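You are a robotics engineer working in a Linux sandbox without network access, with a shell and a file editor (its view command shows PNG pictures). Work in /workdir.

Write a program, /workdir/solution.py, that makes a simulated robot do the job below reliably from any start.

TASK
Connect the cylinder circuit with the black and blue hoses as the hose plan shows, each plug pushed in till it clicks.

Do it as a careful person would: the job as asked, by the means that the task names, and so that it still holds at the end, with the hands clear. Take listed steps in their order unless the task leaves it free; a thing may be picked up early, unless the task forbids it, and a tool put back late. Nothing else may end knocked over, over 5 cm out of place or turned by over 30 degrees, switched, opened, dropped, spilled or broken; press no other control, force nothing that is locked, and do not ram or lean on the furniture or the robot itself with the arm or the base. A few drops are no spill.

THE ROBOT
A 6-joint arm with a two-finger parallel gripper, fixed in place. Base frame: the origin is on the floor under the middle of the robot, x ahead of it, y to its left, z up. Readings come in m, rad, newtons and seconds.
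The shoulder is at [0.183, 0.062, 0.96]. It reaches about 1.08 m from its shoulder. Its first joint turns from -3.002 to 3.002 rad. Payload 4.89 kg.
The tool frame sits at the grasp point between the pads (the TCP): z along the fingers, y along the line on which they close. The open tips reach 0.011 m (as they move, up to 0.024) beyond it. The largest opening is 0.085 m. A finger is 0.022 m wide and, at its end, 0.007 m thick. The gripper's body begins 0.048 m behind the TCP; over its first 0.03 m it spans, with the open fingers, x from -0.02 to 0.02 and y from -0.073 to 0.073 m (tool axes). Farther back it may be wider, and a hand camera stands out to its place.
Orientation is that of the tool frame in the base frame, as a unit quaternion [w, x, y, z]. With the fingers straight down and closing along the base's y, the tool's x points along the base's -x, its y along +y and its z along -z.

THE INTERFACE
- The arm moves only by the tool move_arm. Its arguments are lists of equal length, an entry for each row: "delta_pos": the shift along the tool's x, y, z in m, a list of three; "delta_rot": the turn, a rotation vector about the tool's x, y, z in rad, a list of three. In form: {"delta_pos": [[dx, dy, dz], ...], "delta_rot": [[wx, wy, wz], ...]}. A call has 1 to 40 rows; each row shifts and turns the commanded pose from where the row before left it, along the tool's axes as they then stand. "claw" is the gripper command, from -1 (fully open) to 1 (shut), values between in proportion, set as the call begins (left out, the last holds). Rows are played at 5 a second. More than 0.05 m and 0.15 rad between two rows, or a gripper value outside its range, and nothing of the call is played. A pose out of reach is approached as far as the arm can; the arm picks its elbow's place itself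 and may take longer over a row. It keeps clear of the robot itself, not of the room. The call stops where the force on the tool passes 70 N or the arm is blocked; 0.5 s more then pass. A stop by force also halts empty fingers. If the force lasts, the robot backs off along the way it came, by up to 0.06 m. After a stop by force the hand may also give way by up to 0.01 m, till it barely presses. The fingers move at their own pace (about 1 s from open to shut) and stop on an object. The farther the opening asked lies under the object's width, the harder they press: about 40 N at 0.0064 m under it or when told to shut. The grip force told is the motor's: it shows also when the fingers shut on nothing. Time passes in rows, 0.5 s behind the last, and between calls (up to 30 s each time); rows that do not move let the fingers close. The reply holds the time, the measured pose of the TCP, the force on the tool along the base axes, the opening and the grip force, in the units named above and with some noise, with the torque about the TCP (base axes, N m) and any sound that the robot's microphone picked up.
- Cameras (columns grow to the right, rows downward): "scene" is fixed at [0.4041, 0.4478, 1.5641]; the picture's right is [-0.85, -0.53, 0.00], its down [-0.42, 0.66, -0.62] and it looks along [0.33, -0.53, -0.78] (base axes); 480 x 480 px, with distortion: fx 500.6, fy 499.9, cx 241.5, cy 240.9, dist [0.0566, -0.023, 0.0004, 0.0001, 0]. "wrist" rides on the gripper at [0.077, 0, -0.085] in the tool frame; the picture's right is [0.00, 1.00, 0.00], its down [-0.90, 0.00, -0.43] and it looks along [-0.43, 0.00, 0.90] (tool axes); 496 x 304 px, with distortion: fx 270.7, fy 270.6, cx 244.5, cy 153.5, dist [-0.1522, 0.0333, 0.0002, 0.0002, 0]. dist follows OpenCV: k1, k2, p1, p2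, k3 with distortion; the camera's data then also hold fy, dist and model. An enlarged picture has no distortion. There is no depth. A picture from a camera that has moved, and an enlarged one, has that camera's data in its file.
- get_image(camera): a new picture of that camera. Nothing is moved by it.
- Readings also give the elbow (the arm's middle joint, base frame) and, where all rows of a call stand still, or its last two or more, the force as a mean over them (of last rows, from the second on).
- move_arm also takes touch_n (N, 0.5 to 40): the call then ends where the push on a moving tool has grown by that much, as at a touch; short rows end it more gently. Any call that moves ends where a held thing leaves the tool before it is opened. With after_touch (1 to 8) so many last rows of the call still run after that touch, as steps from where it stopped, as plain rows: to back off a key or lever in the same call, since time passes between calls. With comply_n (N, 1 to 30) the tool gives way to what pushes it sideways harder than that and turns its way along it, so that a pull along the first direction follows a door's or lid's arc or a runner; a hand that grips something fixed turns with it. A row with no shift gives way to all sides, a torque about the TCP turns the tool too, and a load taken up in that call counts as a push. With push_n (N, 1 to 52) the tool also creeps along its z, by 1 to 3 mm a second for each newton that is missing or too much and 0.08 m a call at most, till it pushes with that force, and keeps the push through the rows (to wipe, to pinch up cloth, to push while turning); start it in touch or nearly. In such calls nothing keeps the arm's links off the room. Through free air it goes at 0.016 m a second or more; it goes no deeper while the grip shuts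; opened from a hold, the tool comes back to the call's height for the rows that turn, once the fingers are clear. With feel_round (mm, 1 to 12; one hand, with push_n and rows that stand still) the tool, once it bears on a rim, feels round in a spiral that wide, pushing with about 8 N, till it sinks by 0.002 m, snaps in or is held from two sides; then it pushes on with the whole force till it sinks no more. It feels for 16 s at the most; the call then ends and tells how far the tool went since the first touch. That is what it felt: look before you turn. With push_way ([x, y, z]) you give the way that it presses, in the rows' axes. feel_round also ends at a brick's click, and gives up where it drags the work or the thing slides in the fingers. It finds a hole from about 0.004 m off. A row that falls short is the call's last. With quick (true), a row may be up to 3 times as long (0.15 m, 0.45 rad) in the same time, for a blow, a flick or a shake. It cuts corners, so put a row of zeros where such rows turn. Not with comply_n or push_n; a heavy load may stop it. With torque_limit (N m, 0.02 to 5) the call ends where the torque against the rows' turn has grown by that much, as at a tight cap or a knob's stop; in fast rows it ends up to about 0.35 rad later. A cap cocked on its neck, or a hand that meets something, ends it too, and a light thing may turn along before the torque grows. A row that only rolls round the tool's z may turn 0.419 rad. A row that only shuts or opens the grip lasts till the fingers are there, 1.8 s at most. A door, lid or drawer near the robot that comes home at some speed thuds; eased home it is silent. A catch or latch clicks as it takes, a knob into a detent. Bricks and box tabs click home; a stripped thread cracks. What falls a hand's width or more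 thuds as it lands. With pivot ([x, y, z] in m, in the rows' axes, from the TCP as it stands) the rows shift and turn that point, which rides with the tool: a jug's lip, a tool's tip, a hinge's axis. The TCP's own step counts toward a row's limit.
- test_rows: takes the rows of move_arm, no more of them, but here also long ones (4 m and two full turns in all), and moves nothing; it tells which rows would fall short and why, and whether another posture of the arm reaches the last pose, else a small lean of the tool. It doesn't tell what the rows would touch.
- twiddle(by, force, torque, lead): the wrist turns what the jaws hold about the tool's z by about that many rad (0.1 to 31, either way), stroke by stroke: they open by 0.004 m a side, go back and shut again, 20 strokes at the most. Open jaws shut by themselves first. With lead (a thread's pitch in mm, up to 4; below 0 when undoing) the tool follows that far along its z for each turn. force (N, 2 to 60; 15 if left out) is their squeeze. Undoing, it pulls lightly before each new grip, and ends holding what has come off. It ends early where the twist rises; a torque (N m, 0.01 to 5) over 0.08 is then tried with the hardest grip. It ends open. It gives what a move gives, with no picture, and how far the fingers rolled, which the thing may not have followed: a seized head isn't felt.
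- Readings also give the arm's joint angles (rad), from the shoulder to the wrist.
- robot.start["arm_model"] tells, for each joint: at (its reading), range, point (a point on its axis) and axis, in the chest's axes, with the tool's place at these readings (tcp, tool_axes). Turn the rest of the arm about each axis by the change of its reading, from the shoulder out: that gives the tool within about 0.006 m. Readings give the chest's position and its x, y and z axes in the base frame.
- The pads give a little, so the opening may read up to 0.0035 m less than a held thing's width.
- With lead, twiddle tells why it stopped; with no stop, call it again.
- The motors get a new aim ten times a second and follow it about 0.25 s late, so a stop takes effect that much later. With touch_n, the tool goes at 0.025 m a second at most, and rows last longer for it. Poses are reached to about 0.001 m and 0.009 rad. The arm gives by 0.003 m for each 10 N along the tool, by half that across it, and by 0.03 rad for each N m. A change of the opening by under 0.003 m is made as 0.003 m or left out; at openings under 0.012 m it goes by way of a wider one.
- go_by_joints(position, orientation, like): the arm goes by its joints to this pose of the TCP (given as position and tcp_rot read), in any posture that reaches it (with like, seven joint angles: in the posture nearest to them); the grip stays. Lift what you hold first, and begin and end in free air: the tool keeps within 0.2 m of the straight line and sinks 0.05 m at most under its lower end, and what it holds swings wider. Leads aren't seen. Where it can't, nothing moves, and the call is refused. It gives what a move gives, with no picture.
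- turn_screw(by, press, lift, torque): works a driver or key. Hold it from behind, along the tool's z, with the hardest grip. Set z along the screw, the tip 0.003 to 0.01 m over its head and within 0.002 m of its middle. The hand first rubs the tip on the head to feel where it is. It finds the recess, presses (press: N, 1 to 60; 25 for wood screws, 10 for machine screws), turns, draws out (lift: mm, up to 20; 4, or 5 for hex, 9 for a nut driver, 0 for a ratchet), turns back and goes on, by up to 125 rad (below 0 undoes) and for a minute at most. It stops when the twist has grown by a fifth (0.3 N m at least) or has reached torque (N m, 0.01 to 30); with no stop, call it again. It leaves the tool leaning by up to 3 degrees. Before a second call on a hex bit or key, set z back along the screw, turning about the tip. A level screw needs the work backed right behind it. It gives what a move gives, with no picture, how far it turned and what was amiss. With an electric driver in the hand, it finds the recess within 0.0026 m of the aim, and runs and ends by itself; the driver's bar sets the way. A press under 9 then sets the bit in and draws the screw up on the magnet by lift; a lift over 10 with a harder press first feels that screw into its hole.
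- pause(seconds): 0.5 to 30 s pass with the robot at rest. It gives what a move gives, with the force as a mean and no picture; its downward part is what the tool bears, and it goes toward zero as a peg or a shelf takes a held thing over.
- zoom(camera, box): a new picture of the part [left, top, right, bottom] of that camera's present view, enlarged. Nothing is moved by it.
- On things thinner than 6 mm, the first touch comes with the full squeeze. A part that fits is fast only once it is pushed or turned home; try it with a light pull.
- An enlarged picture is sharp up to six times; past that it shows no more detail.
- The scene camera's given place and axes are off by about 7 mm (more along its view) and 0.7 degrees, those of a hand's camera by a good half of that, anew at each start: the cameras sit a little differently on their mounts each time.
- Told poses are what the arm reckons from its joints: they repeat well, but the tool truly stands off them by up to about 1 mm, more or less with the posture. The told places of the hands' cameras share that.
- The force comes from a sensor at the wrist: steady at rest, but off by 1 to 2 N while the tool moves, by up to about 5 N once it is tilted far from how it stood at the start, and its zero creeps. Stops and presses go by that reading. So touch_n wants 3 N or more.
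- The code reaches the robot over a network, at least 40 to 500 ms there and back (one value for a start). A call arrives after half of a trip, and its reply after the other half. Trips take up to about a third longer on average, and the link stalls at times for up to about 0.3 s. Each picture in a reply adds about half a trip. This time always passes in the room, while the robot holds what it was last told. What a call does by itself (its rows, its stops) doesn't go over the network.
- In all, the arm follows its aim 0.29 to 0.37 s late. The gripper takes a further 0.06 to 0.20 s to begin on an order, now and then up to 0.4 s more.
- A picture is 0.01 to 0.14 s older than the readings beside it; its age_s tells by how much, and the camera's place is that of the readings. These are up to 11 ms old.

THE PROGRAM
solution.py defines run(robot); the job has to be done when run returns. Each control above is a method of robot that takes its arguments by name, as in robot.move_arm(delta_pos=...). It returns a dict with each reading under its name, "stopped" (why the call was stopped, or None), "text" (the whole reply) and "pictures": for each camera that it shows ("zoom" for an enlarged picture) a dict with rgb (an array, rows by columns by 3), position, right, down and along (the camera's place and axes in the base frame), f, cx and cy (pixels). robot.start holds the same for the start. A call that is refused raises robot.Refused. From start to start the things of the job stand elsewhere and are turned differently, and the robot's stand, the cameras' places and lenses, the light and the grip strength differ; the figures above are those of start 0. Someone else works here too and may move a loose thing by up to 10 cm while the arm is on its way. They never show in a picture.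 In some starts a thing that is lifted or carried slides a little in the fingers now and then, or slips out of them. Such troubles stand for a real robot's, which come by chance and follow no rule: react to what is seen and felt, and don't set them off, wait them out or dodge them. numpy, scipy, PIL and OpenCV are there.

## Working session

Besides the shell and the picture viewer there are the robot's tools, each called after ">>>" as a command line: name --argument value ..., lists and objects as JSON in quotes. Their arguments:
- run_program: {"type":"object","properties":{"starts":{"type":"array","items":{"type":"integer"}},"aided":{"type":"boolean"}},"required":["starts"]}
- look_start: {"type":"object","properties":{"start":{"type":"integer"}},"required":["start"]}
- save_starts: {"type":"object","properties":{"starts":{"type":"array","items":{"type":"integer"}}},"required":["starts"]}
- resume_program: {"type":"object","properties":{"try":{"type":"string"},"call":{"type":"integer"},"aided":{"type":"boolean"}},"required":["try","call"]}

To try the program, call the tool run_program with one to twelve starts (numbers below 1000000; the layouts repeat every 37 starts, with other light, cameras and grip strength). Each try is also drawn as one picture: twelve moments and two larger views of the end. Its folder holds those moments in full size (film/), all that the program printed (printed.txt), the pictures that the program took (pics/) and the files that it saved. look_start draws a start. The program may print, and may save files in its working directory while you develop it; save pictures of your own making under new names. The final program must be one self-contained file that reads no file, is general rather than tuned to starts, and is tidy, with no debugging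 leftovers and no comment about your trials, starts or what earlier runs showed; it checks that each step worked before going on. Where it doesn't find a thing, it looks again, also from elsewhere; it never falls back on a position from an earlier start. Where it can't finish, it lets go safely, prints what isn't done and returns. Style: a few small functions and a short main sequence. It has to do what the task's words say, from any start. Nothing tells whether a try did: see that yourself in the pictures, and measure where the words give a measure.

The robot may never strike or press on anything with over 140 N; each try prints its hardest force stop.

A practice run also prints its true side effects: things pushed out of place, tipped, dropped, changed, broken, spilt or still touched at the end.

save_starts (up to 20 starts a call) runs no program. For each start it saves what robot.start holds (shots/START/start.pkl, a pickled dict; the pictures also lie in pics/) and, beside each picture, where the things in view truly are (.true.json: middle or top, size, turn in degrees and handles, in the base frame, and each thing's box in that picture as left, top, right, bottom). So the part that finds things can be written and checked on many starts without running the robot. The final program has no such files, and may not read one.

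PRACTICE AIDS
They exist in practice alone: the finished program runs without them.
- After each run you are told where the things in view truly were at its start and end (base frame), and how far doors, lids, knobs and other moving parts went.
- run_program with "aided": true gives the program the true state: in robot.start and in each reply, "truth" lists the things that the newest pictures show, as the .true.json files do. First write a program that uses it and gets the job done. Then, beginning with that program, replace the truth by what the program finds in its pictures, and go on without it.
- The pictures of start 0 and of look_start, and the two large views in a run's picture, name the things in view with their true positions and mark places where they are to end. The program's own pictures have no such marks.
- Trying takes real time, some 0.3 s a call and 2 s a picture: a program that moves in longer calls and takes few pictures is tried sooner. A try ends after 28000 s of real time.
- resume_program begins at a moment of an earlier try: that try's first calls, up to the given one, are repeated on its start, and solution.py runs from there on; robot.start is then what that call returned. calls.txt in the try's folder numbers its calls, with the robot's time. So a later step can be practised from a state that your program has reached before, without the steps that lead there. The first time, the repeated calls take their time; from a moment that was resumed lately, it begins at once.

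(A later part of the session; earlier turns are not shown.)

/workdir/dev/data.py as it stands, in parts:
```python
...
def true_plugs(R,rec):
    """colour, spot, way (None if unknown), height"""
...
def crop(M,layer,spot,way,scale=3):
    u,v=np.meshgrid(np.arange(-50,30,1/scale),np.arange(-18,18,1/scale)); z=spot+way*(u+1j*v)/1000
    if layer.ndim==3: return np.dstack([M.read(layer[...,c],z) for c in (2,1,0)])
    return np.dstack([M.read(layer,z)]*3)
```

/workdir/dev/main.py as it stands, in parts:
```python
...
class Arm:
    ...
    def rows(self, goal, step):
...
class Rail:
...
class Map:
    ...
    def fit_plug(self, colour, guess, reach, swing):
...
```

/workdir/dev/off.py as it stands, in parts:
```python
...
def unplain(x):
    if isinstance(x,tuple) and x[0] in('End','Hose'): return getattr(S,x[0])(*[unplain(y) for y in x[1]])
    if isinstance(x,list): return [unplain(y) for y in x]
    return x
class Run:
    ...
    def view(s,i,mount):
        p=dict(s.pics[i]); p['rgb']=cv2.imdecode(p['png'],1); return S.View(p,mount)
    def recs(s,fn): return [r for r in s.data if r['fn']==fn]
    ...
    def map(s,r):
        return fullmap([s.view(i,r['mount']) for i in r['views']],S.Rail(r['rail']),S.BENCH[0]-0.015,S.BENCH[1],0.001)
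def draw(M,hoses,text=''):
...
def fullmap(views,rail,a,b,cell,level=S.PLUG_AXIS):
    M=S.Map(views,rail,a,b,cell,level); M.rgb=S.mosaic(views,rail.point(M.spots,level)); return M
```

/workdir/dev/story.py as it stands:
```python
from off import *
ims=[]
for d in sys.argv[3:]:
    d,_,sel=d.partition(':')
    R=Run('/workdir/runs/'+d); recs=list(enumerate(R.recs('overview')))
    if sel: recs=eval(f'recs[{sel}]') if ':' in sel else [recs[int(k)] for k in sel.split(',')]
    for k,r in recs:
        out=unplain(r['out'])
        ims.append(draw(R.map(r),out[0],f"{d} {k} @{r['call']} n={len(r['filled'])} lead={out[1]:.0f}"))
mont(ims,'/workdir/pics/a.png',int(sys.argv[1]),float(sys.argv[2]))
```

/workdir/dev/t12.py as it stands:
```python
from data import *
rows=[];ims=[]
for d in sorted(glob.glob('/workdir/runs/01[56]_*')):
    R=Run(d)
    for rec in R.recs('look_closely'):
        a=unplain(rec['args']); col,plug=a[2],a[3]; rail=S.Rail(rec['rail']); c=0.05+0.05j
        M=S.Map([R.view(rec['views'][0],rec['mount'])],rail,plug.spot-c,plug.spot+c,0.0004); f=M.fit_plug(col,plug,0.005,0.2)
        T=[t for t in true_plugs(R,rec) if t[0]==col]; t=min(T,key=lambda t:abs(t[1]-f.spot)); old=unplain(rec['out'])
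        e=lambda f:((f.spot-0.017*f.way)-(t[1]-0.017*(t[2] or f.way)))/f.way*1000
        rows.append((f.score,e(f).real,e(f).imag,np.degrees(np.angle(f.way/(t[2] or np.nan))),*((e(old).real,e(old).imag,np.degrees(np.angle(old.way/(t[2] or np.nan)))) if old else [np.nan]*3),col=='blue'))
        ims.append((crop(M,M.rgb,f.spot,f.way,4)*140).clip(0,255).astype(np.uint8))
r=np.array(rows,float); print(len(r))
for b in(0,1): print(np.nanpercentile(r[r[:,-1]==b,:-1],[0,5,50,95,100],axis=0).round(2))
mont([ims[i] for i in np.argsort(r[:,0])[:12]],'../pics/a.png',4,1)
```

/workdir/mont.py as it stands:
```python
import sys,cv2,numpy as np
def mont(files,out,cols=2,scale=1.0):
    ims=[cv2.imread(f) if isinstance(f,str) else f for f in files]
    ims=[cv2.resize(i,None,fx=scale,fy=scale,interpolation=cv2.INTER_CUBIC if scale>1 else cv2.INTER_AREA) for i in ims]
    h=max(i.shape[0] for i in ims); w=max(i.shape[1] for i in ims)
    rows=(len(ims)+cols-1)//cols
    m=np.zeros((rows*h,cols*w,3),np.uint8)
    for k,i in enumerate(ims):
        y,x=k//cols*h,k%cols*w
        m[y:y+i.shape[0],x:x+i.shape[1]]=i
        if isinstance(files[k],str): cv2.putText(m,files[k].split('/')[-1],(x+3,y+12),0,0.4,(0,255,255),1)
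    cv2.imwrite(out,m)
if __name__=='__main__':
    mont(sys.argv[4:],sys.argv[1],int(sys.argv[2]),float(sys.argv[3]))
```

>>> run_program --starts '[1,2,3,4]' --aided true

```text
start 1: the program ran to its end; ended at 1194 s after 596 calls; force stops 0; side effects: none; picture: runs/018_start1/film.png
truly, at the start (base frame, m): black hose middle [0.715, -0.176, 0.743]; black hose plug middle [0.703, -0.046, 0.746], turned -175.0 degrees; black hose plug middle [0.727, -0.305, 0.746], turned 179.0 degrees; black hose middle [0.747, -0.354, 0.743]; black hose plug middle [0.797, -0.235, 0.746], turned 156.0 degrees; black hose plug middle [0.696, -0.474, 0.746], turned 156.0 degrees; blue hose middle [0.719, -0.112, 0.744]; blue hose plug middle [0.699, 0.091, 0.746], turned -173.0 degrees; blue hose plug middle [0.71, -0.315, 0.746], turned -167.0 degrees; blue hose middle [0.566, -0.124, 0.743]; blue hose plug middle [0.599, 0.078, 0.746], turned 165.0 degrees; blue hose plug middle [0.534, -0.326, 0.746], turned 165.0 degrees; blue hose middle [0.636, -0.178, 0.743]; blue hose plug middle [0.651, 0.026, 0.746], turned 171.0 degrees; blue hose plug middle [0.622, -0.382, 0.746], turned 171.0 degrees
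truly, at the end (base frame, m): black hose middle [0.738, 0.003, 0.764]; black hose plug middle [0.809, 0.028, 0.778], turned -64.0 degrees; black hose plug middle [0.809, -0.026, 0.778], turned -147.0 degrees; black hose middle [0.736, -0.086, 0.774]; black hose plug middle [0.809, -0.059, 0.778], turned -88.0 degrees; black hose plug middle [0.808, -0.112, 0.777], turned -88.0 degrees; blue hose middle [0.713, -0.05, 0.757]; blue hose plug middle [0.808, 0.06, 0.778], turned -16.0 degrees; blue hose plug middle [0.808, -0.144, 0.777], turned -172.0 degrees; blue hose middle [0.706, -0.294, 0.76]; blue hose plug middle [0.809, -0.209, 0.778], turned 59.0 degrees; blue hose plug middle [0.808, -0.37, 0.778], turned -55.0 degrees; blue hose middle [0.703, -0.219, 0.759]; blue hose plug middle [0.809, -0.176, 0.778], turned -53.0 degrees; blue hose plug middle [0.809, -0.27, 0.778], turned 95.0 degrees
All five hoses are connected as the plan shows.

start 2: the program ran to its end; ended at 822 s after 439 calls; force stops 0; side effects: none; picture: runs/018_start2/film.png
truly, at the start (base frame, m): black hose middle [0.839, -0.012, 0.743]; black hose plug middle [0.831, 0.118, 0.746], turned -179.0 degrees; black hose plug middle [0.848, -0.141, 0.746], turned 179.0 degrees; black hose middle [0.802, -0.194, 0.743]; black hose plug middle [0.797, -0.066, 0.746], turned -174.0 degrees; black hose plug middle [0.787, -0.323, 0.746], turned 168.0 degrees; blue hose middle [0.72, -0.005, 0.743]; blue hose plug middle [0.676, 0.195, 0.746], turned -169.0 degrees; blue hose plug middle [0.761, -0.205, 0.746], turned -171.0 degrees; blue hose middle [0.732, -0.165, 0.743]; blue hose plug middle [0.725, 0.039, 0.747], turned -99.0 degrees; blue hose plug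 middle [0.77, -0.365, 0.746], turned -176.0 degrees; blue hose middle [0.619, -0.166, 0.743]; blue hose plug middle [0.611, 0.038, 0.746], turned 177.0 degrees; blue hose plug middle [0.627, -0.371, 0.746], turned 177.0 degrees
truly, at the end (base frame, m): black hose middle [0.787, 0.103, 0.768]; black hose plug middle [0.858, 0.128, 0.778], turned 143.0 degrees; black hose plug middle [0.858, 0.074, 0.777], turned -154.0 degrees; black hose middle [0.787, 0.007, 0.771]; black hose plug middle [0.859, 0.041, 0.778], turned -77.0 degrees; black hose plug middle [0.858, -0.012, 0.778], turned 4.0 degrees; blue hose middle [0.762, 0.058, 0.758]; blue hose plug middle [0.859, 0.159, 0.778], turned 40.0 degrees; blue hose plug middle [0.859, -0.045, 0.778], turned 78.0 degrees; blue hose middle [0.753, -0.13, 0.759]; blue hose plug middle [0.859, -0.076, 0.778], turned -29.0 degrees; blue hose plug middle [0.859, -0.171, 0.778], turned 114.0 degrees; blue hose middle [0.756, -0.185, 0.761]; blue hose plug middle [0.859, -0.108, 0.778], turned 42.0 degrees; blue hose plug middle [0.859, -0.27, 0.778], turned -114.0 degrees
All five hoses are connected as the plan shows.

start 3: the program ran to its end; ended at 2427 s after 1084 calls; force stops 0; side effects: none; picture: runs/018_start3/film.png
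truly, at the start (base frame, m): black hose middle [0.782, -0.008, 0.743]; black hose plug middle [0.763, 0.12, 0.746], turned -174.0 degrees; black hose plug middle [0.802, -0.137, 0.746], turned -174.0 degrees; black hose middle [0.701, -0.206, 0.743]; black hose plug middle [0.688, -0.077, 0.746], turned -179.0 degrees; black hose plug middle [0.726, -0.333, 0.746], turned -168.0 degrees; blue hose middle [0.643, -0.187, 0.743]; blue hose plug middle [0.681, 0.014, 0.746], turned 161.0 degrees; blue hose plug middle [0.606, -0.388, 0.746], turned 162.0 degrees; blue hose middle [0.588, -0.054, 0.744]; blue hose plug middle [0.568, 0.15, 0.746], turned -176.0 degrees; blue hose plug middle [0.607, -0.257, 0.747], turned -93.0 degrees; blue hose middle [0.624, -0.066, 0.743]; blue hose plug middle [0.666, 0.134, 0.746], turned 167.0 degrees; blue hose plug middle [0.556, -0.256, 0.746], turned 156.0 degrees
truly, at the end (base frame, m): black hose middle [0.737, 0.05, 0.766]; black hose plug middle [0.809, 0.078, 0.778], turned 71.0 degrees; black hose plug middle [0.809, 0.024, 0.778], turned -90.0 degrees; black hose middle [0.737, -0.041, 0.769]; black hose plug middle [0.809, -0.008, 0.778], turned -58.0 degrees; black hose plug middle [0.809, -0.062, 0.778], turned -89.0 degrees; blue hose middle [0.619, -0.234, 0.743]; blue hose plug middle [0.671, -0.037, 0.746], turned 141.0 degrees; blue hose plug middle [0.55, -0.425, 0.746], turned 154.0 degrees; blue hose middle [0.648, -0.038, 0.751]; blue hose plug middle [0.808, -0.126, 0.778], turned 150.0 degrees; blue hose plug middle [0.548, 0.12, 0.746], turned -20.0 degrees; blue hose middle [0.706, -0.154, 0.767]; blue hose plug middle [0.809, -0.22, 0.778], turned -91.0 degrees; blue hose plug middle [0.808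, -0.094, 0.777], turned 161.0 degrees
Not done: no plug is seated in P1, valve 1, valve 2, B

start 4: the program ran to its end; ended at 1222 s after 579 calls; force stops 0; side effects: none; picture: runs/018_start4/film.png
truly, at the start (base frame, m): black hose middle [0.707, -0.131, 0.743]; black hose plug middle [0.678, -0.007, 0.746], turned -169.0 degrees; black hose plug middle [0.738, -0.255, 0.746], turned -166.0 degrees; black hose middle [0.678, -0.288, 0.743]; black hose plug middle [0.658, -0.16, 0.746], turned -176.0 degrees; black hose plug middle [0.696, -0.416, 0.746], turned -173.0 degrees; blue hose middle [0.682, -0.206, 0.745]; blue hose plug middle [0.73, -0.007, 0.746], turned 178.0 degrees; blue hose plug middle [0.641, -0.406, 0.746], turned 168.0 degrees; blue hose middle [0.587, -0.221, 0.743]; blue hose plug middle [0.633, -0.021, 0.746], turned 158.0 degrees; blue hose plug middle [0.538, -0.42, 0.746], turned 158.0 degrees; blue hose middle [0.588, -0.133, 0.743]; blue hose plug middle [0.63, 0.068, 0.746], turned 161.0 degrees; blue hose plug middle [0.549, -0.334, 0.746], turned 164.0 degrees; coil spring middle [0.533, 0.31, 0.748], turned 50.0 degrees
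truly, at the end (base frame, m): black hose middle [0.686, 0.052, 0.768]; black hose plug middle [0.759, 0.078, 0.778], turned -41.0 degrees; black hose plug middle [0.758, 0.024, 0.778], turned -90.0 degrees; black hose middle [0.686, -0.04, 0.774]; black hose plug middle [0.759, -0.008, 0.778], turned 165.0 degrees; black hose plug middle [0.759, -0.062, 0.778], turned -91.0 degrees; blue hose middle [0.663, 0.012, 0.758]; blue hose plug middle [0.759, 0.11, 0.778], turned 69.0 degrees; blue hose plug middle [0.758, -0.094, 0.778], turned 93.0 degrees; blue hose middle [0.656, -0.149, 0.76]; blue hose plug middle [0.758, -0.126, 0.778], turned -99.0 degrees; blue hose plug middle [0.758, -0.219, 0.778], turned -92.0 degrees; blue hose middle [0.662, -0.228, 0.761]; blue hose plug middle [0.758, -0.158, 0.778], turned -91.0 degrees; blue hose plug middle [0.759, -0.32, 0.778], turned -91.0 degrees
All five hoses are connected as the plan shows.
```

```bash
cd /workdir; python3 dev/brief.py 018_start3 | cut -c1-200 | head -48
```

```text
== 018_start3
Rail(0.8201+0.1082j,0.7376,-0.0047)
0 @11 PLAY {}
1 @17 [black -54.4+11.9j,95deg,2.14 c1.5, P2, False] SHIFT_HOSE
2 @32 [black -92.9+20.4j,103deg,2.06 c1.4, P2, True] L1.80 NOPICK gap 0.0028
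3 @48 [black -94.0+27.1j,105deg,1.97 c1.4, P2, True] L1.80 NOPICK gap 0.0032
4 @64 [black -96.7+32.8j,107deg,1.96 c1.2, P2, True] SHIFT_HOSE
5 @79 [black -111.3+17.2j,108deg,2.03 c1.3, P2, True] L1.80 pick ok 19(0,1) g33
6 @110 lead=27.8 [black -34.2-220.6j,-57deg,1.97 c3.0, start 1, False] SHIFT_HOSE
7 @125 lead=28.2 [black -56.1-186.6j,-37deg,2.03 c2.9, start 1, True] L1.64 pick MISS 12(-1,0) g32
8 @153 lead=26.8 [black -55.1-191.6j,-49deg,1.84 c3.6, start 1, True] L1.62 pick ok 19(1,1) g32
9 @184 [black -129.2-186.8j,93deg,2.07 c1.5, start 2, True] L1.75 NOPICK gap 0.0028
10 @200 [black -128.1-180.9j,94deg,2.07 c1.1, start 2, True] L1.78 NOPICK gap 0.0028
11 @216 [black -128.3-174.8j,94deg,2.06 c1.4, start 2, True] SHIFT_HOSE
12 @231 [black -100.0-178.0j,90deg,2.06 c1.3, start 2, True] L1.78 NOPICK gap 0.0032
13 @247 [black -99.0-171.0j,90deg,2.11 c1.4, start 2, True] L1.78 NOPICK gap 0.0028
14 @263 [black -97.0-164.0j,90deg,2.14 c1.3, start 2, True] SHIFT_HOSE
15 @278 [black -89.0-138.0j,90deg,2.09 c1.5, start 2, True] L1.77 NOPICK gap 0.0028
16 @294 [black -86.2-131.3j,86deg,2.17 c1.4, start 2, True] L1.72 NOPICK gap 0.0028
17 @310 PLAY {0.7,-0.1}
18 @316 [black -84.6-125.8j,87deg,2.19 c1.3, start 2, True] L1.74 NOPICK gap 0.0032
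19 @332 [black -83.3-119.9j,88deg,2.15 c1.1, start 2, True] L1.71 NOPICK gap 0.0028
20 @348 [black -80.9-112.9j,86deg,2.14 c1.3, start 2, True] SHIFT_HOSE
21 @363 [black -104.5-119.8j,92deg,2.10 c1.1, start 2, True] L1.77 NOPICK gap 0.0028
22 @379 [black -103.0-113.0j,90deg,2.13 c1.5, start 2, True] L1.71 NOPICK gap 0.0028
23 @395 [black -101.0-106.0j,90deg,2.15 c1.2, start 2, True] SHIFT_HOSE
24 @410 [black -99.5-142.7j,101deg,1.98 c1.7, start 2, True] L1.75 pick ok 18(2,1) g33
25 @441 lead=27.9 [black -91.6-314.4j,-76deg,1.94 c2.8, valve 14, True] L1.80 pick ok 18(1,0) g30
27 @503 lead=12.4 [blue -236.4-304.8j,-110deg,1.85 c4.4, valve 1, False] SHIFT_HOSE
30 @582 lead=16.9 [blue -24.8+20.7j,14deg,0.00 c6.0, A, 0.0000] SHIFT_HOSE
31 @594 lead=14.5 [blue -19.1+21.9j,21deg,0.00 c8.4, A, 0.0000] SHIFT_HOSE [STOP carry:  in row 2: the force on the tool changed by a]
32 @608 lead=15.6 [blue -21.9+29.1j,29deg,0.00 c7.3, A, 0.0000] SHIFT_HOSE [STOP carry:  in row 2: the force on the tool changed by a]
33 @622 lead=14.8 [blue -21.3+27.8j,29deg,0.00 c8.2, A, 0.0000] SHIFT_HOSE [STOP carry:  in row 2: the force on the tool changed by a]
34 @636 lead=15.6 [blue -23.5+32.9j,36deg,0.00 c7.3, A, 0.0000] SHIFT_HOSE [STOP carry:  in row 2: the force on the tool changed by a]
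35 @651 lead=10.0 [blue -30.1+25.8j,34deg,0.00 c4.9, A, 0.0000] SHIFT_HOSE [STOP carry:  in row 3: the force on the tool changed by a]
36 @665 lead=17.2 [blue -25.2+31.7j,29deg,0.00 c5.7, A, 0.0000] SHIFT_HOSE [STOP carry:  in row 3: the force on the tool changed by a]
37 @679 lead=16.5 [blue -31.0+38.1j,37deg,0.00 c6.5, A, 0.0000] SHIFT_HOSE [STOP carry:  in row 3: the force on the tool changed by a]
38 @693 PLAY {0.5,0.3,0.7,0.9,0.5,1.1,0.3} PRESS_HOME PRESS_HOME MISS 23(3,3) g33
39 @716 PLAY {0.5,0.3,0.7,1.9,0.3,0.9,0.5}
40 @722 lead=13.3 [blue -34.2+32.5j,43deg,0.00 c9.7, A, 0.0000] SHIFT_HOSE [STOP carry:  in row 3: the force on the tool changed by a]
41 @736 lead=15.0 [blue -29.0+32.6j,29deg,0.00 c7.9, A, 0.0000] SHIFT_HOSE [: pop]
43 @783 [blue -130.0-95.7j,79deg,1.85 c4.0, valve 2, False] SHIFT_HOSE
44 @798 [blue -134.5-114.8j,71deg,1.93 c3.2, valve 2, False] SHIFT_HOSE
45 @813 [blue -136.8-119.0j,73deg,1.98 c2.8, valve 2, False] SHIFT_HOSE
46 @828 [blue -143.9-139.4j,74deg,1.91 c3.4, valve 2, False] SHIFT_HOSE
47 @843 [blue -141.3-123.1j,72deg,1.96 c3.8, valve 2, False] SHIFT_HOSE
48 @858 [blue -144.7-134.1j,76deg,1.96 c2.8, valve 2, False] SHIFT_HOSE
49 @873 [blue -149.5-155.3j,77deg,1.97 c3.5, valve 2, False] SHIFT_HOSE
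```

```bash
cd /workdir/dev; python3 story.py 3 0.8 018_start3:26,27,28,29,30,31,37,38,39,40,41,42; sed -i 's/M=S.Map(\[R.view(rec\[.views.\]\[0\],rec\[.mount.\])\],/M=fullmap([R.view(rec["views"][0],rec["mount"])],/; s#/workdir/runs/01\[56\]_\*#/workdir/runs/'"'"'+sys.argv[1]+'"'"'#' t12.py; awk '/> overview @32 /,/> overview @48/' ../runs/018_start3/log.txt | grep -v Hose | cut -c1-140
```

```text
> overview @32 . Rail(0.8201+0.1082j,0.7376,-0.0047) . 1
    #33 t=66.7 p=[0.603, -0.1664, 1.1828] F=[-0.58, -0.45, 0.36] gap=0.0852 g=0.0 
< overview [inf] cpu 2.7
> choose @37 Rail(0.8201+0.1082j,0.7376,-0.0047) .
> look_closely @37 . Rail(0.8201+0.1082j,0.7376,-0.0047) black End(-92.9+20.4j,103deg,2.06,None) 0
    #38 t=76.3 p=[0.7313, 0.1048, 0.8412] F=[0.1, -1.02, 0.35] gap=0.0852 g=0.0 
< look_closely End(-94.6+18.6j,107deg,1.80,None)
> pick @39 . Rail(0.8201+0.1082j,0.7376,-0.0047) End(-94.6+18.6j,107deg,1.80,None) 0
> touch_down @39 . Rail(0.8201+0.1082j,0.7376,-0.0047) -0.0858-0.0096j -0.2989+0.9543j 0 0.0210
    #40 t=79.3 p=[0.7344, 0.0992, 0.8216] F=[-0.27, -0.39, 0.43] gap=0.0208 g=0.2 
    #41 t=82.9 p=[0.7345, 0.0993, 0.7679] F=[-0.61, -0.62, 0.81] gap=0.0204 g=0.0 
    #42 t=85.3 p=[0.7343, 0.0992, 0.7642] F=[-0.5, -0.7, 1.2] gap=0.0204 g=0.1 stopped in row 7: the force on the tool changed by as much as
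    #43 t=86.9 p=[0.7343, 0.0992, 0.7642] F=[-0.68, -0.7, 0.84] gap=0.0204 g=0.2 
< touch_down 0.0026
    #44 t=88.4 p=[0.7343, 0.0992, 0.7644] F=[-0.58, -0.58, 0.94] gap=0.0124 g=0.0 
    #45 t=90.7 p=[0.7326, 0.1056, 0.7648] F=[-0.23, -1.32, 0.34] gap=0.0124 g=0.1 
    #46 t=92.4 p=[0.7326, 0.1056, 0.7647] F=[-0.23, -1.28, 0.24] gap=0.0028 g=32.5 
> let_go @46 .
    #47 t=94.1 p=[0.7326, 0.1056, 0.7648] F=[-0.25, -1.24, 0.25] gap=0.0208 g=0.0 
    #48 t=96.3 p=[0.7325, 0.1056, 0.8452] F=[-0.79, -0.78, 0.22] gap=0.0208 g=0.0 
< let_go None
< pick None
< plug_in False
> overview @48 . Rail(0.8201+0.1082j,0.7376,-0.0047) . 2
```

View /workdir/pics/a.png

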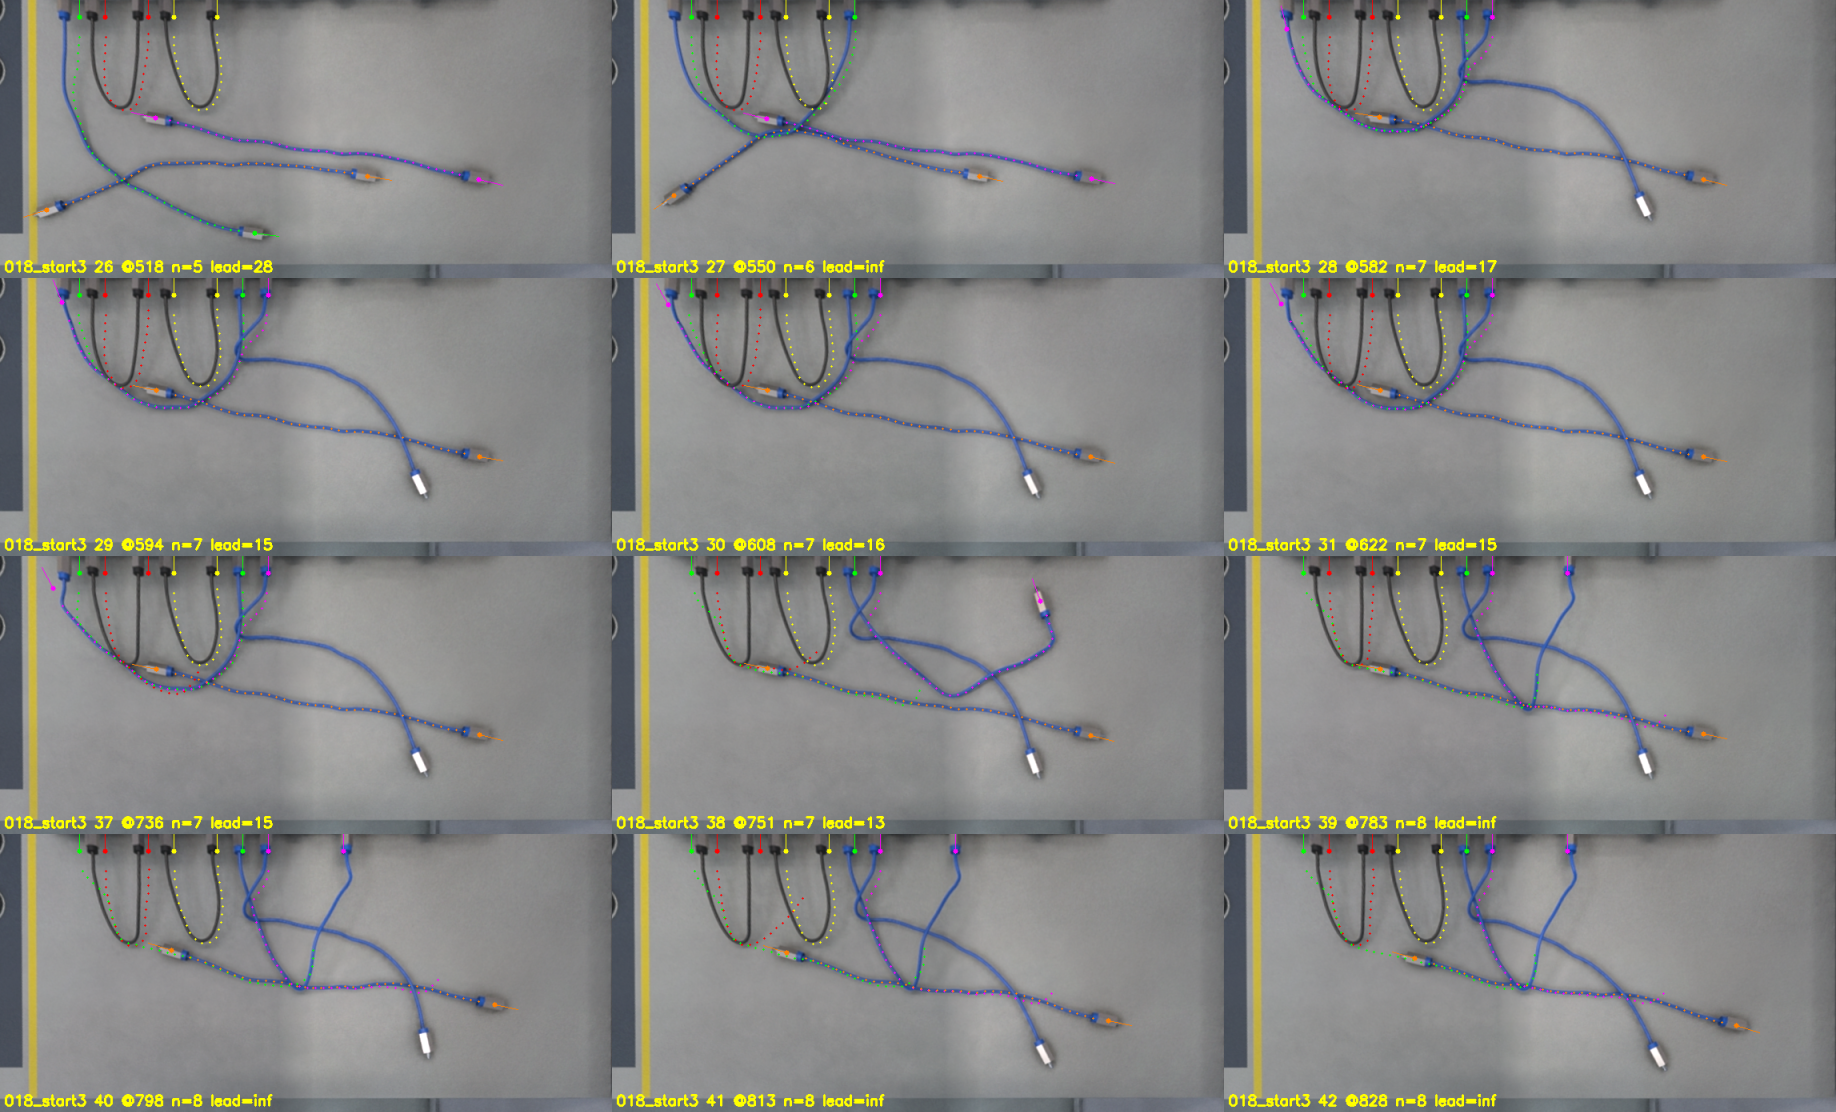

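```bash
cd /workdir/dev; cat > t12.py <<'E'
from data import *
for d in sorted(g for a in sys.argv[1:] for g in glob.glob('/workdir/runs/'+a)):
    R=Run(d); rows=[]
    for rec in R.recs('look_closely'):
        a=unplain(rec['args']); col,plug=a[2],a[3]; rail=S.Rail(rec['rail']); c=0.05+0.05j
        M=fullmap([R.view(rec['views'][0],rec['mount'])],rail,plug.spot-c,plug.spot+c,0.0004); f=M.fit_plug(col,plug,0.005,0.2)
        T=[t for t in true_plugs(R,rec) if t[0]==col]
        if not T: continue
        t=min(T,key=lambda t:abs(t[1]-f.spot))
        e=lambda f:((f.spot-0.017*f.way)-(t[1]-0.017*(t[2] or f.way)))/f.way*1000
        rows.append((np.degrees(np.angle(f.way)),e(f).real,e(f).imag,e(plug).real,col=='blue'))
    r=np.array(rows,float); L=r[:,0]>0
    print(d[-11:],'table %.1f'%((rail.table-0.74)*1000),'mount',(rec['mount']*1000).round(1),'left',np.median(r[L,1:4],0).round(1),'right',np.median(r[~L,1:4],0).round(1),'range',r[:,1].min().round(1),r[:,1].max().round(1))
E
python3 t12.py '01[568]_*'; cd ..; python3 dev/brief.py 018_start1 018_start2 018_start4 | cut -c1-170;  awk '/> measure_plugs @693/,/> overview @722/' runs/018_start3/log.txt | cut -c1-140
```

```text
/015_start0 table -1.6 mount [ 6.9  9.6 -1.4 -0.1  0.6  6. ] left [ 0.3  0.2 -0.3] right [ 2.6 -0.3  0.9] range 0.3 2.6
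015_start28 table -0.9 mount [-2.5  3.3  5.5  1.4 -2.1 -1.6] left [1.6 1.  2.2] right [ 2.2  1.8 -0.7] range 0.8 2.6
015_start32 table -0.3 mount [-0.9 -6.5  1.1  2.4  1.2  0.2] left [1.6 0.3 0.9] right [ 2.6  0.5 -0.7] range 1.3 2.7
/015_start5 table -2.3 mount [-1.3  1.8  0.6 -3.4 -1.  -4.7] left [1.7 1.  1.2] right [1.7 0.1 0.3] range 1.1 2.8
016_start17 table -1.5 mount [ 1.   9.3  8.3  0.3  0.8 -6.4] left [2.2 0.8 2.4] right [1.6 0.8 0.1] range 1.3 4.5
016_start25 table -0.7 mount [ 1.6  4.6  1.7 -0.9  1.8 -9.6] left [ 1.9 -1.5  0.4] right [ 2.9 -1.1  1.7] range 0.9 3.2
016_start26 table -1.2 mount [-2.9  1.   1.8  0.   0.6 -4.5] left [1.6 0.7 2.2] right [ 2.6  2.1 -0.4] range 1.0 3.0
016_start31 table -0.9 mount [-0.4 -0.8  2.1 -4.8  2.5 -2. ] left [1.6 0.  0.9] right [2.2 0.4 0.2] range 1.3 2.5
016_start37 table 0.2 mount [ 4.7 -7.2 -1.8 -0.9  4.  -8.4] left [2.8 0.8 2.2] right [ 2.2 -0.2  0.5] range 1.5 3.5
016_start69 table -0.1 mount [-5.1  3.  -0.4  1.3  0.5  3.9] left [ 1.7 -0.8  0.7] right [2.5 0.9 1.4] range 0.7 3.0
/018_start1 table -0.7 mount [-7.6  8.9  2.8  2.3  3.  -2.1] left [ 2.5 -0.1  2.5] right [2.3 1.1 0.8] range 1.0 3.1
/018_start2 table -2.4 mount [-3.2  1.9 -4.7 -1.6  1.5  3.5] left [2.4 0.2 2.5] right [1.5 0.7 0.6] range -0.1 3.4
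/018_start3 table -2.4 mount [ 2.2  7.6  3.2 -2.1 -2.  -1.4] left [-1.9 -1.7 -0.7] right [ 2.6 -1.2  3. ] range -2.6 2.9
/018_start4 table -0.7 mount [ -3.   -0.2 -10.   -0.7   0.   -1. ] left [ 2.6 -0.3  2. ] right [3.4 0.8 0.5] range -0.1 4.4
== 018_start1
Rail(0.8191+0.0603j,0.7393,0.0000)
0 @11 PLAY {}
1 @17 [black -115.5-105.8j,92deg,1.96 c4.0, P2, False] SHIFT_HOSE
2 @32 [black -144.8-119.1j,99deg,1.99 c3.7, P2, True] L1.71 pick ok 19(-1,1) g35
3 @63 lead=26.8 [black -89.0-229.4j,-75deg,1.92 c3.8, start 1, False] SHIFT_HOSE [STOP carry:  in row 7: the force on the tool changed by a]
4 @79 lead=26.2 [black -137.5-195.2j,-88deg,2.02 c4.9, start 1, False] SHIFT_HOSE [STOP carry:  in row 7: the force on the tool changed by a]
5 @95 lead=25.8 [black -71.2-213.2j,-69deg,1.84 c4.6, start 1, False] SHIFT_HOSE
6 @110 lead=26.0 [black -140.0-199.0j,-90deg,2.01 c5.0, start 1, False] SHIFT_HOSE
7 @125 lead=25.4 [black -79.6-220.4j,-81deg,1.87 c5.0, start 1, False] SHIFT_HOSE [STOP carry:  in row 7: the force on the tool changed by a]
8 @141 lead=26.5 [black -137.0-200.0j,-90deg,2.02 c4.6, start 1, False] SHIFT_HOSE
9 @156 lead=25.1 [black -73.1-218.5j,-74deg,1.89 c5.4, start 1, False] SHIFT_HOSE
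10 @171 lead=26.0 [black -140.3-200.7j,-94deg,1.88 c4.5, start 1, False] SHIFT_HOSE [STOP carry:  in row 7: the force on the tool changed by a]
11 @187 PLAY {0.3}
12 @193 lead=25.9 [black -73.6-222.6j,-76deg,1.90 c4.7, start 1, False] SHIFT_HOSE
13 @208 lead=25.6 [black -138.9-198.1j,-87deg,1.86 c4.8, start 1, False] SHIFT_HOSE
14 @223 lead=25.9 [black -74.4-217.6j,-72deg,1.86 c4.5, start 1, False] SHIFT_HOSE
15 @238 lead=25.0 [black -140.0-199.0j,-90deg,1.86 c5.4, start 1, False] SHIFT_HOSE
16 @253 lead=25.8 [black -73.3-219.6j,-72deg,1.86 c4.6, start 1, True] L1.63 pick ok 18(-2,1) g32
17 @284 [black -20.8-294.1j,66deg,1.99 c1.3, start 2, False] SHIFT_HOSE
18 @299 [black -51.7-262.7j,13deg,2.06 c3.0, start 2, True] L1.62 pick ok 18(-0,1) g35
19 @330 lead=28.5 [black -157.5-297.6j,-102deg,1.95 c2.2, valve 14, True] L1.71 pick ok 18(-1,2) g35
26 @547 PLAY {0.3,0.9,0.7,0.7,1.3,1.5,0.5,0.7,0.1,-0.1} PRESS_HOME MISS 22(-2,3) g35 PRESS_HOME MISS 21(1,3) g34 PRESS_HOME MISS 21(-1,2) g35
27 @589 PLAY {0.3,0.7,0.7,0.7,1.5,1.3,0.5,0.7,0.3,-0.1}
   clean: 6
== 018_start2
Rail(0.8688+0.1607j,0.7376,0.0003)
0 @11 PLAY {}
1 @17 [black -35.4-41.0j,89deg,2.19 c1.7, P2, False] RAKE
2 @29 [black -114.9-41.3j,84deg,2.05 c2.3, P2, True] L1.62 pick MISS 12(-1,1) g40
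3 @57 [black -115.0-32.4j,61deg,1.86 c4.2, P2, True] L1.50 pick ok 23(-1,2) g39
4 @89 lead=27.7 [black -40.9-215.2j,-57deg,1.87 c2.7, start 1, True] L1.68 pick ok 18(-2,2) g40
5 @120 [black -71.2-224.8j,98deg,1.95 c1.4, start 2, True] L1.60 pick ok 19(-2,2) g40
6 @151 lead=23.0 [black -101.3-313.6j,-78deg,1.90 c2.4, valve 14, False] SHIFT_HOSE [STOP carry:  in row 7: the force on the tool changed by a] [STOP lay_down:  in row 2:
7 @167 lead=28.2 [black -213.4-222.5j,-114deg,1.95 c2.6, valve 14, True] L1.70 pick ok 16(0,2) g40
9 @228 lead=9.22 [blue -109.5-342.5j,-78deg,1.85 c2.7, valve 1, False] SHIFT_HOSE [STOP carry:  in row 7: the force on the tool changed by a]
11 @275 [blue -145.8-109.7j,97deg,1.97 c2.4, valve 4, False] SHIFT_HOSE
16 @414 PLAY {-0.1,1.3,0.7,0.5,0.7,0.3,0.7,0.7,0.3,0.7} PRESS_HOME MISS 25(-2,4) g39
17 @432 PLAY {-0.1,1.5,0.9,0.3,0.7,0.3,0.7,0.7,0.3,0.7}
   clean: 6
== 018_start4
Rail(0.7687+0.1102j,0.7393,0.0018)
0 @11 PLAY {}
1 @17 [black -90.0-115.0j,90deg,2.03 c2.8, P2, True] L1.68 pick ok 19(-1,2) g37
2 @49 lead=25.9 [black -72.0-233.5j,-84deg,1.79 c4.2, start 1, False] SHIFT_HOSE [STOP carry:  in row 7: the force on the tool changed by a] [STOP lay_down:  in row 3: th
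3 @65 lead=24.0 [black -234.1-119.7j,-142deg,1.75 c6.0, start 1, False] SHIFT_HOSE
4 @80 lead=27.6 [black -92.7-217.3j,-83deg,1.92 c3.0, start 1, True] L1.66 pick ok 16(-2,1) g37
5 @111 [black -109.8-268.5j,97deg,1.92 c1.1, start 2, True] L1.77 pick ok 17(-2,2) g36
6 @142 lead=27.5 [black -117.4-310.3j,-85deg,1.93 c3.2, valve 14, True] L1.75 pick ok 17(-1,1) g33
7 @174 [blue -91.8-42.6j,26deg,2.05 c2.3, P1, False] SHIFT_HOSE
9 @221 lead=29.3 [blue -156.0-326.0j,-90deg,2.05 c1.8, valve 1, False] SHIFT_HOSE
11 @267 [blue -138.7-39.2j,78deg,1.88 c2.4, valve 4, False] SHIFT_HOSE
12 @282 [blue -135.3-129.4j,80deg,1.89 c2.3, valve 4, False] SHIFT_HOSE
14 @328 lead=19.9 [blue -193.1-514.9j,-88deg,0.00 c3.1, A, 0.0000] SHIFT_HOSE
15 @343 lead=19.1 [blue -265.0-460.0j,-90deg,2.10 c3.3, A, False] SHIFT_HOSE
16 @358 lead=28.4 [blue -173.2-533.1j,-97deg,2.07 c2.8, A, False] SHIFT_HOSE
17 @373 lead=27.5 [blue -167.1-489.0j,-38deg,1.86 c2.9, A, False] SHIFT_HOSE
18 @388 lead=17.4 [blue -88.9-520.4j,-50deg,1.94 c2.5, A, False] SHIFT_HOSE
19 @403 lead=28.0 [blue -148.5-488.7j,-43deg,2.03 c3.0, A, False] SHIFT_HOSE
20 @418 lead=11.2 [blue -86.2-534.2j,-70deg,1.96 c2.9, A, False] SHIFT_HOSE
22 @464 [blue -193.0-319.7j,154deg,1.86 c3.7, valve 2, False] SHIFT_HOSE [STOP carry:  in row 16: the force on the tool changed by ]
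23 @479 [blue -114.5-168.8j,-6deg,1.88 c11.7, valve 2, False] SHIFT_HOSE
24 @494 [blue -150.4-212.7j,66deg,1.87 c8.4, valve 2, False] SHIFT_HOSE
27 @572 PLAY {0.3,0.7,-0.1,0.5,0.1,0.5,0.7,0.1,-0.7,0.1}
   clean: 6
> measure_plugs @693 . Rail(0.8201+0.1082j,0.7376,-0.0047)
    #694 t=1521.1 p=[0.7759, 0.049, 0.8702] F=[-0.09, -0.27, -0.26] gap=0.0852 g=0.0 
    #696 t=1524.3 p=[0.7754, -0.1121, 0.8715] F=[0.01, -0.33, -0.23] gap=0.0852 g=0.0 
    #698 t=1527.2 p=[0.7744, -0.272, 0.871] F=[-0.04, -0.22, -0.06] gap=0.0852 g=0.1 
< measure_plugs {P2: 0.5, start 1: 0.3, start 2: 0.7, P1: 0.9, valve 14: 0.5, valve 1: 1.1, valve 4: 0.3}
> press_home @699 . Rail(0.8201+0.1082j,0.7376,-0.0047) P1 0.0009
    #700 t=1531.3 p=[0.7821, 0.1084, 0.8738] F=[-0.02, 0.02, 0.17] gap=0.0212 g=0.1 
    #701 t=1536.0 p=[0.7822, 0.1082, 0.7956] F=[-0.05, 0.12, 0.3] gap=0.0212 g=0.1 
    #702 t=1537.7 p=[0.7818, 0.1087, 0.7956] F=[-0.84, 1.09, 0.5] gap=0.0136 g=32.7 
> let_go @702 .
    #703 t=1539.1 p=[0.7818, 0.1077, 0.7957] F=[-0.5, 0.42, 0.42] gap=0.0208 g=0.1 
    #704 t=1541.4 p=[0.7824, 0.1081, 0.8754] F=[-0.48, -0.04, 0.2] gap=0.0208 g=0.0 
< let_go None
< press_home None
> press_home @704 . Rail(0.8201+0.1082j,0.7376,-0.0047) valve 1 0.0011
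    #705 t=1544.1 p=[0.7802, -0.0956, 0.8743] F=[-0.36, -1.09, -0.35] gap=0.0208 g=0.1 
    #706 t=1548.7 p=[0.7823, -0.0952, 0.7946] F=[-0.08, -0.24, -0.02] gap=0.0208 g=0.1 
    #707 t=1550.4 p=[0.782, -0.0951, 0.7948] F=[-0.96, -0.14, 0.25] gap=0.012 g=32.5 
> push @707 . Rail(0.8201+0.1082j,0.7376,-0.0047) [ 0.7842 -0.0956  0.7949] 20
    #708 t=1552.1 p=[0.782, -0.0951, 0.7949] F=[-4.47, -0.44, 0.75] gap=0.012 g=33.0 
    #709 t=1553.7 p=[0.7823, -0.0948, 0.7946] F=[-10.87, 1.08, 2.21] gap=0.012 g=32.7 
    #710 t=1555.4 p=[0.7825, -0.0947, 0.7944] F=[-13.47, 1.44, 3.18] gap=0.012 g=32.3 
    #711 t=1557.0 p=[0.7827, -0.0945, 0.7941] F=[-18.96, 1.35, 4.56] gap=0.012 g=32.8 
    #712 t=1558.7 p=[0.7841, -0.0946, 0.7933] F=[-19.38, 3.13, 4.05] gap=0.012 g=32.5 
    #713 t=1560.4 p=[0.7843, -0.0946, 0.7933] F=[-22.92, 3.13, 3.22] gap=0.012 g=32.6 
    #714 t=1562.6 p=[0.7841, -0.0945, 0.7932] F=[-3.59, 1.52, -0.01] gap=0.012 g=32.6 
< push False
> let_go @714 .
    #715 t=1564.3 p=[0.7849, -0.0956, 0.794] F=[-1.87, 0.2, -0.02] gap=0.0212 g=0.0 
    #716 t=1566.6 p=[0.7847, -0.0954, 0.8746] F=[-0.3, -0.1, -0.36] gap=0.0212 g=0.1 
< let_go None
< press_home None
> measure_plugs @716 . Rail(0.8201+0.1082j,0.7376,-0.0047)
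    #717 t=1568.8 p=[0.7759, 0.0483, 0.8695] F=[-0.14, 0.58, 0.22] gap=0.0852 g=0.0 
    #719 t=1571.8 p=[0.7766, -0.1117, 0.8711] F=[0.42, -0.67, 0.03] gap=0.0852 g=0.0 
    #721 t=1574.7 p=[0.7755, -0.2712, 0.8716] F=[0.33, -0.44, -0.11] gap=0.0852 g=0.0 
< measure_plugs {P2: 0.5, start 1: 0.3, start 2: 0.7, P1: 1.9, valve 14: 0.3, valve 1: 0.9, valve 4: 0.5}
> overview @722 . Rail(0.8201+0.1082j,0.7376,-0.0047) . 0
```

```bash
cd /workdir/dev; cat > story.py <<'E'
from off import *
ims=[]
for d in sys.argv[3:]:
    d,_,sel=d.partition(':')
    R=Run('/workdir/runs/'+d); recs=list(enumerate(R.recs('overview')))
    if sel: recs=eval(f'recs[{sel}]') if ':' in sel else [recs[int(k)] for k in sel.split(',')]
    for k,r in recs:
        out=unplain(r['out']); M=R.map(r); im=draw(M,out[0],f"{d} {k} @{r['call']} n={len(r['filled'])} lead={min(out[1],99):.0f}"); hh,w=im.shape[:2]
        px=lambda z:(int(round(w-1-(z-M.corner).imag/M.cell)),int(round(hh-1-(z-M.corner).real/M.cell)))
        for q in R.data:
            if q['call']==r['call']+5 and q['fn']=='shift_hose':
                a,b=q['args'][2:4]; cv2.arrowedLine(im,px(a[0]),px(b[0]),(255,255,255),1,tipLength=0.08); cv2.line(im,px(b[0]-0.012*b[1]),px(b[0]+0.012*b[1]),(255,255,255),2)
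            if q['call']==r['call']+5 and q['fn']=='look_closely': cv2.circle(im,px(unplain(q['args'][3]).spot),22,(255,255,255),1)
        ims.append(im)
mont(ims,'/workdir/pics/a.png',int(sys.argv[1]),float(sys.argv[2]))
E
python3 story.py 3 0.8 018_start1:2,3,4,5,6,7 018_start4:12,13,14,15,16,17,18,19,21
```

```text
(no output)
```

View /workdir/pics/a.png

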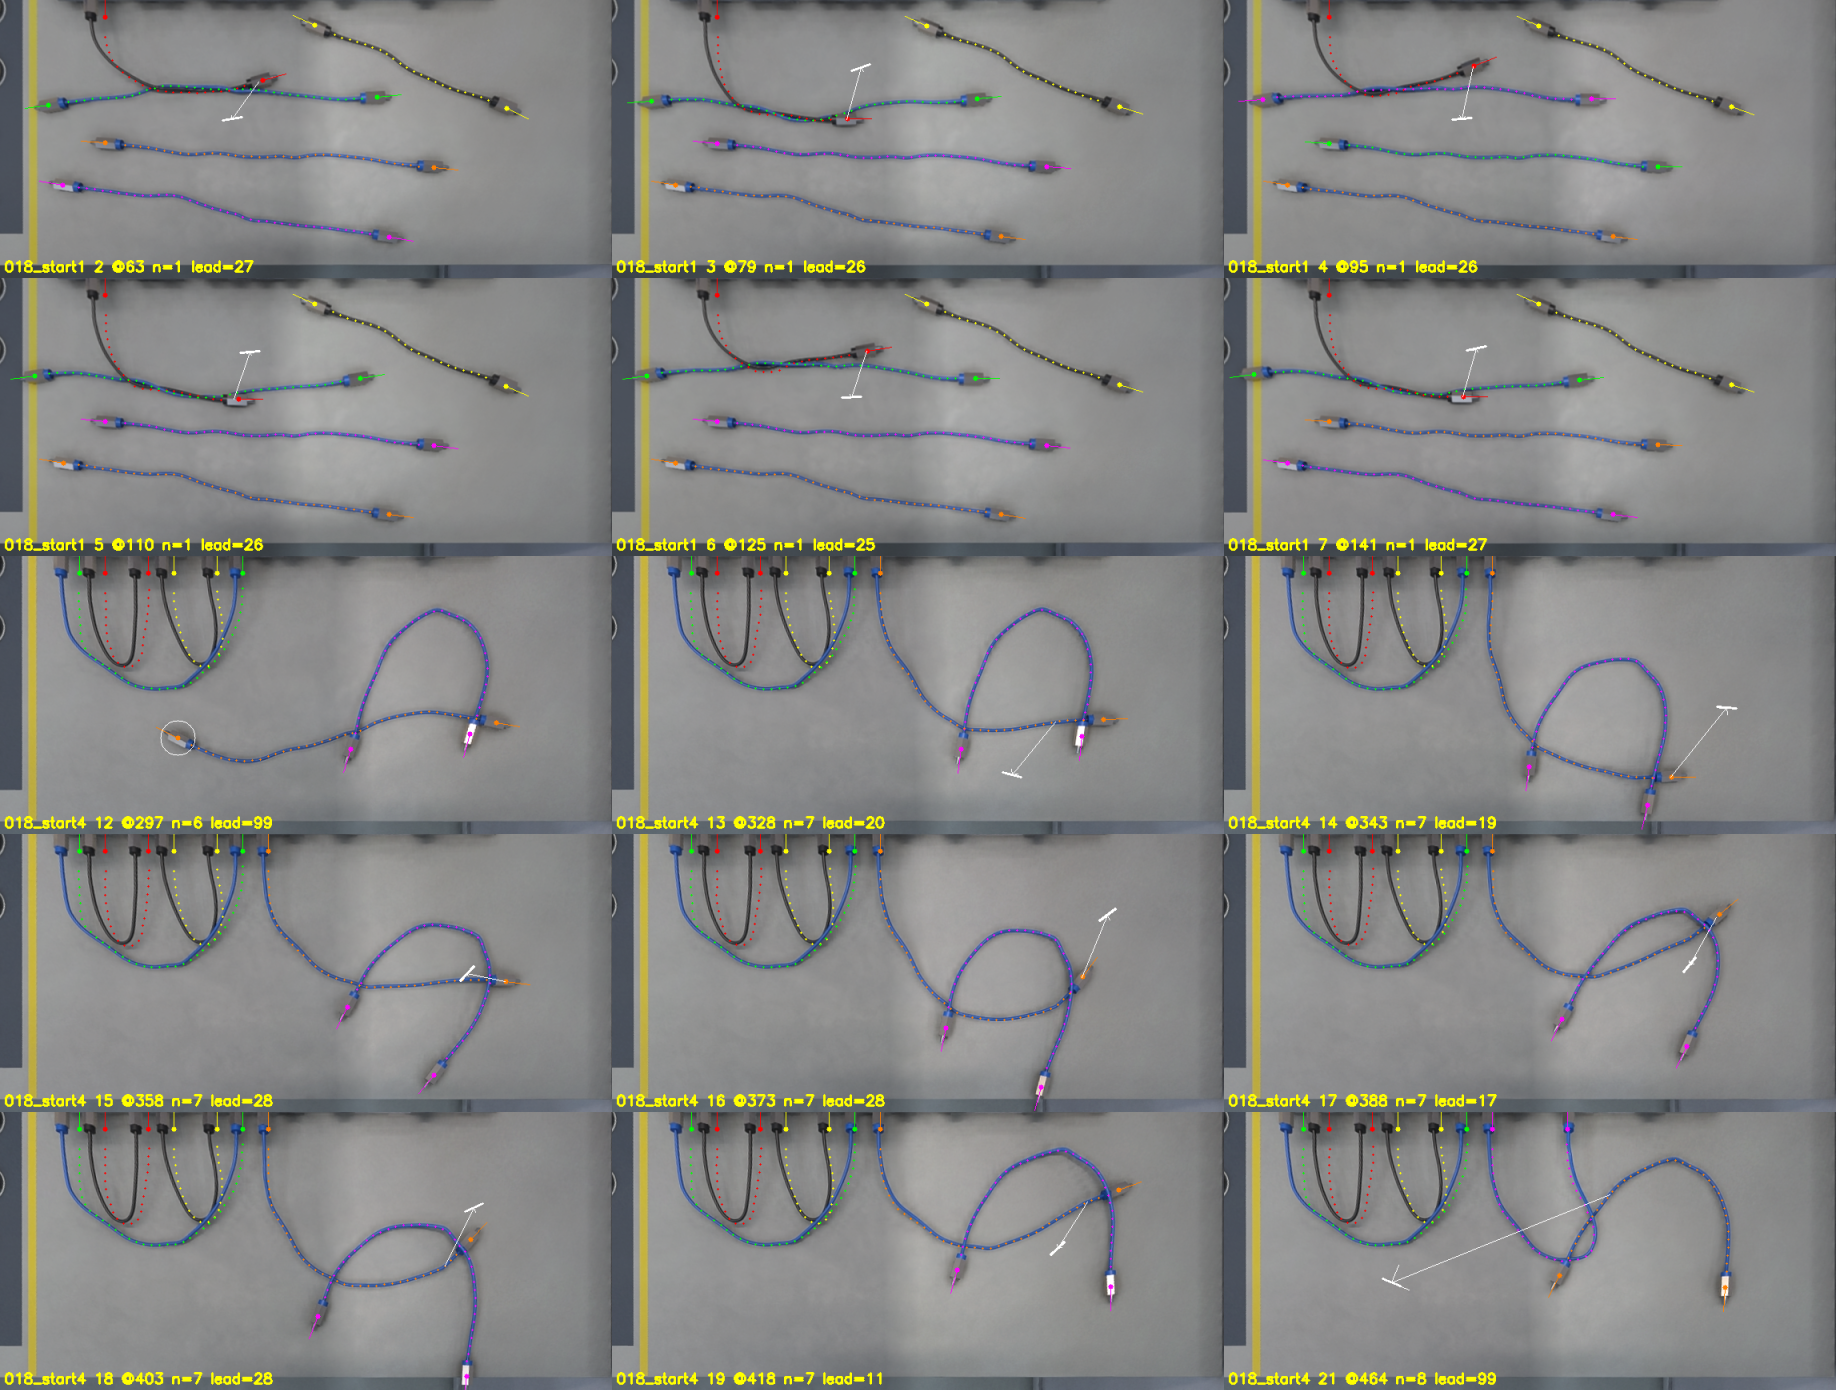

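```bash
cd /workdir/dev; cat > t17.py <<'E'
from data import *
from scipy import ndimage as ndi
ims=[]; out=[]
for d in sorted(glob.glob('/workdir/runs/01[568]_*')):
    R=Run(d)
    for n,rec in enumerate(R.recs('look_closely')):
        a=unplain(rec['args']); col,plug=a[2],a[3]; rail=S.Rail(rec['rail']); c=0.05+0.05j
        T=[t for t in true_plugs(R,rec) if t[0]==col]
        if not T: continue
        t=min(T,key=lambda t:abs(t[1]-plug.spot)); v=R.view(rec['views'][0],rec['mount'])
        M=fullmap([v],rail,plug.spot-c,plug.spot+c,0.0004); f=M.fit_plug(col,plug,0.005,0.2)
        out.append((d[-11:],col,M,f,t,plug))
        if ('018_start3' in d and n in(0,2,3,5,6)) or ('018_start2' in d and n in(0,1,2)) or ('018_start4' in d and n in(0,1)):
            im=(crop(M,M.rgb,f.spot,f.way,4)*140).clip(0,255).astype(np.uint8); cv2.line(im,(int(37*4),0),(int(37*4),30),(0,0,255),1); ims.append(np.vstack([im,(crop(M,M.tint[col],f.spot,f.way,4)*200).clip(0,255).astype(np.uint8)]))
for o in out: o[2].spots=None
pickle.dump(out,open('/tmp/close.pkl','wb'))
mont(ims,'../pics/a.png',5,1)
E
rm /tmp/feat.pkl; python3 t17.py
```

```text
(no output)
```

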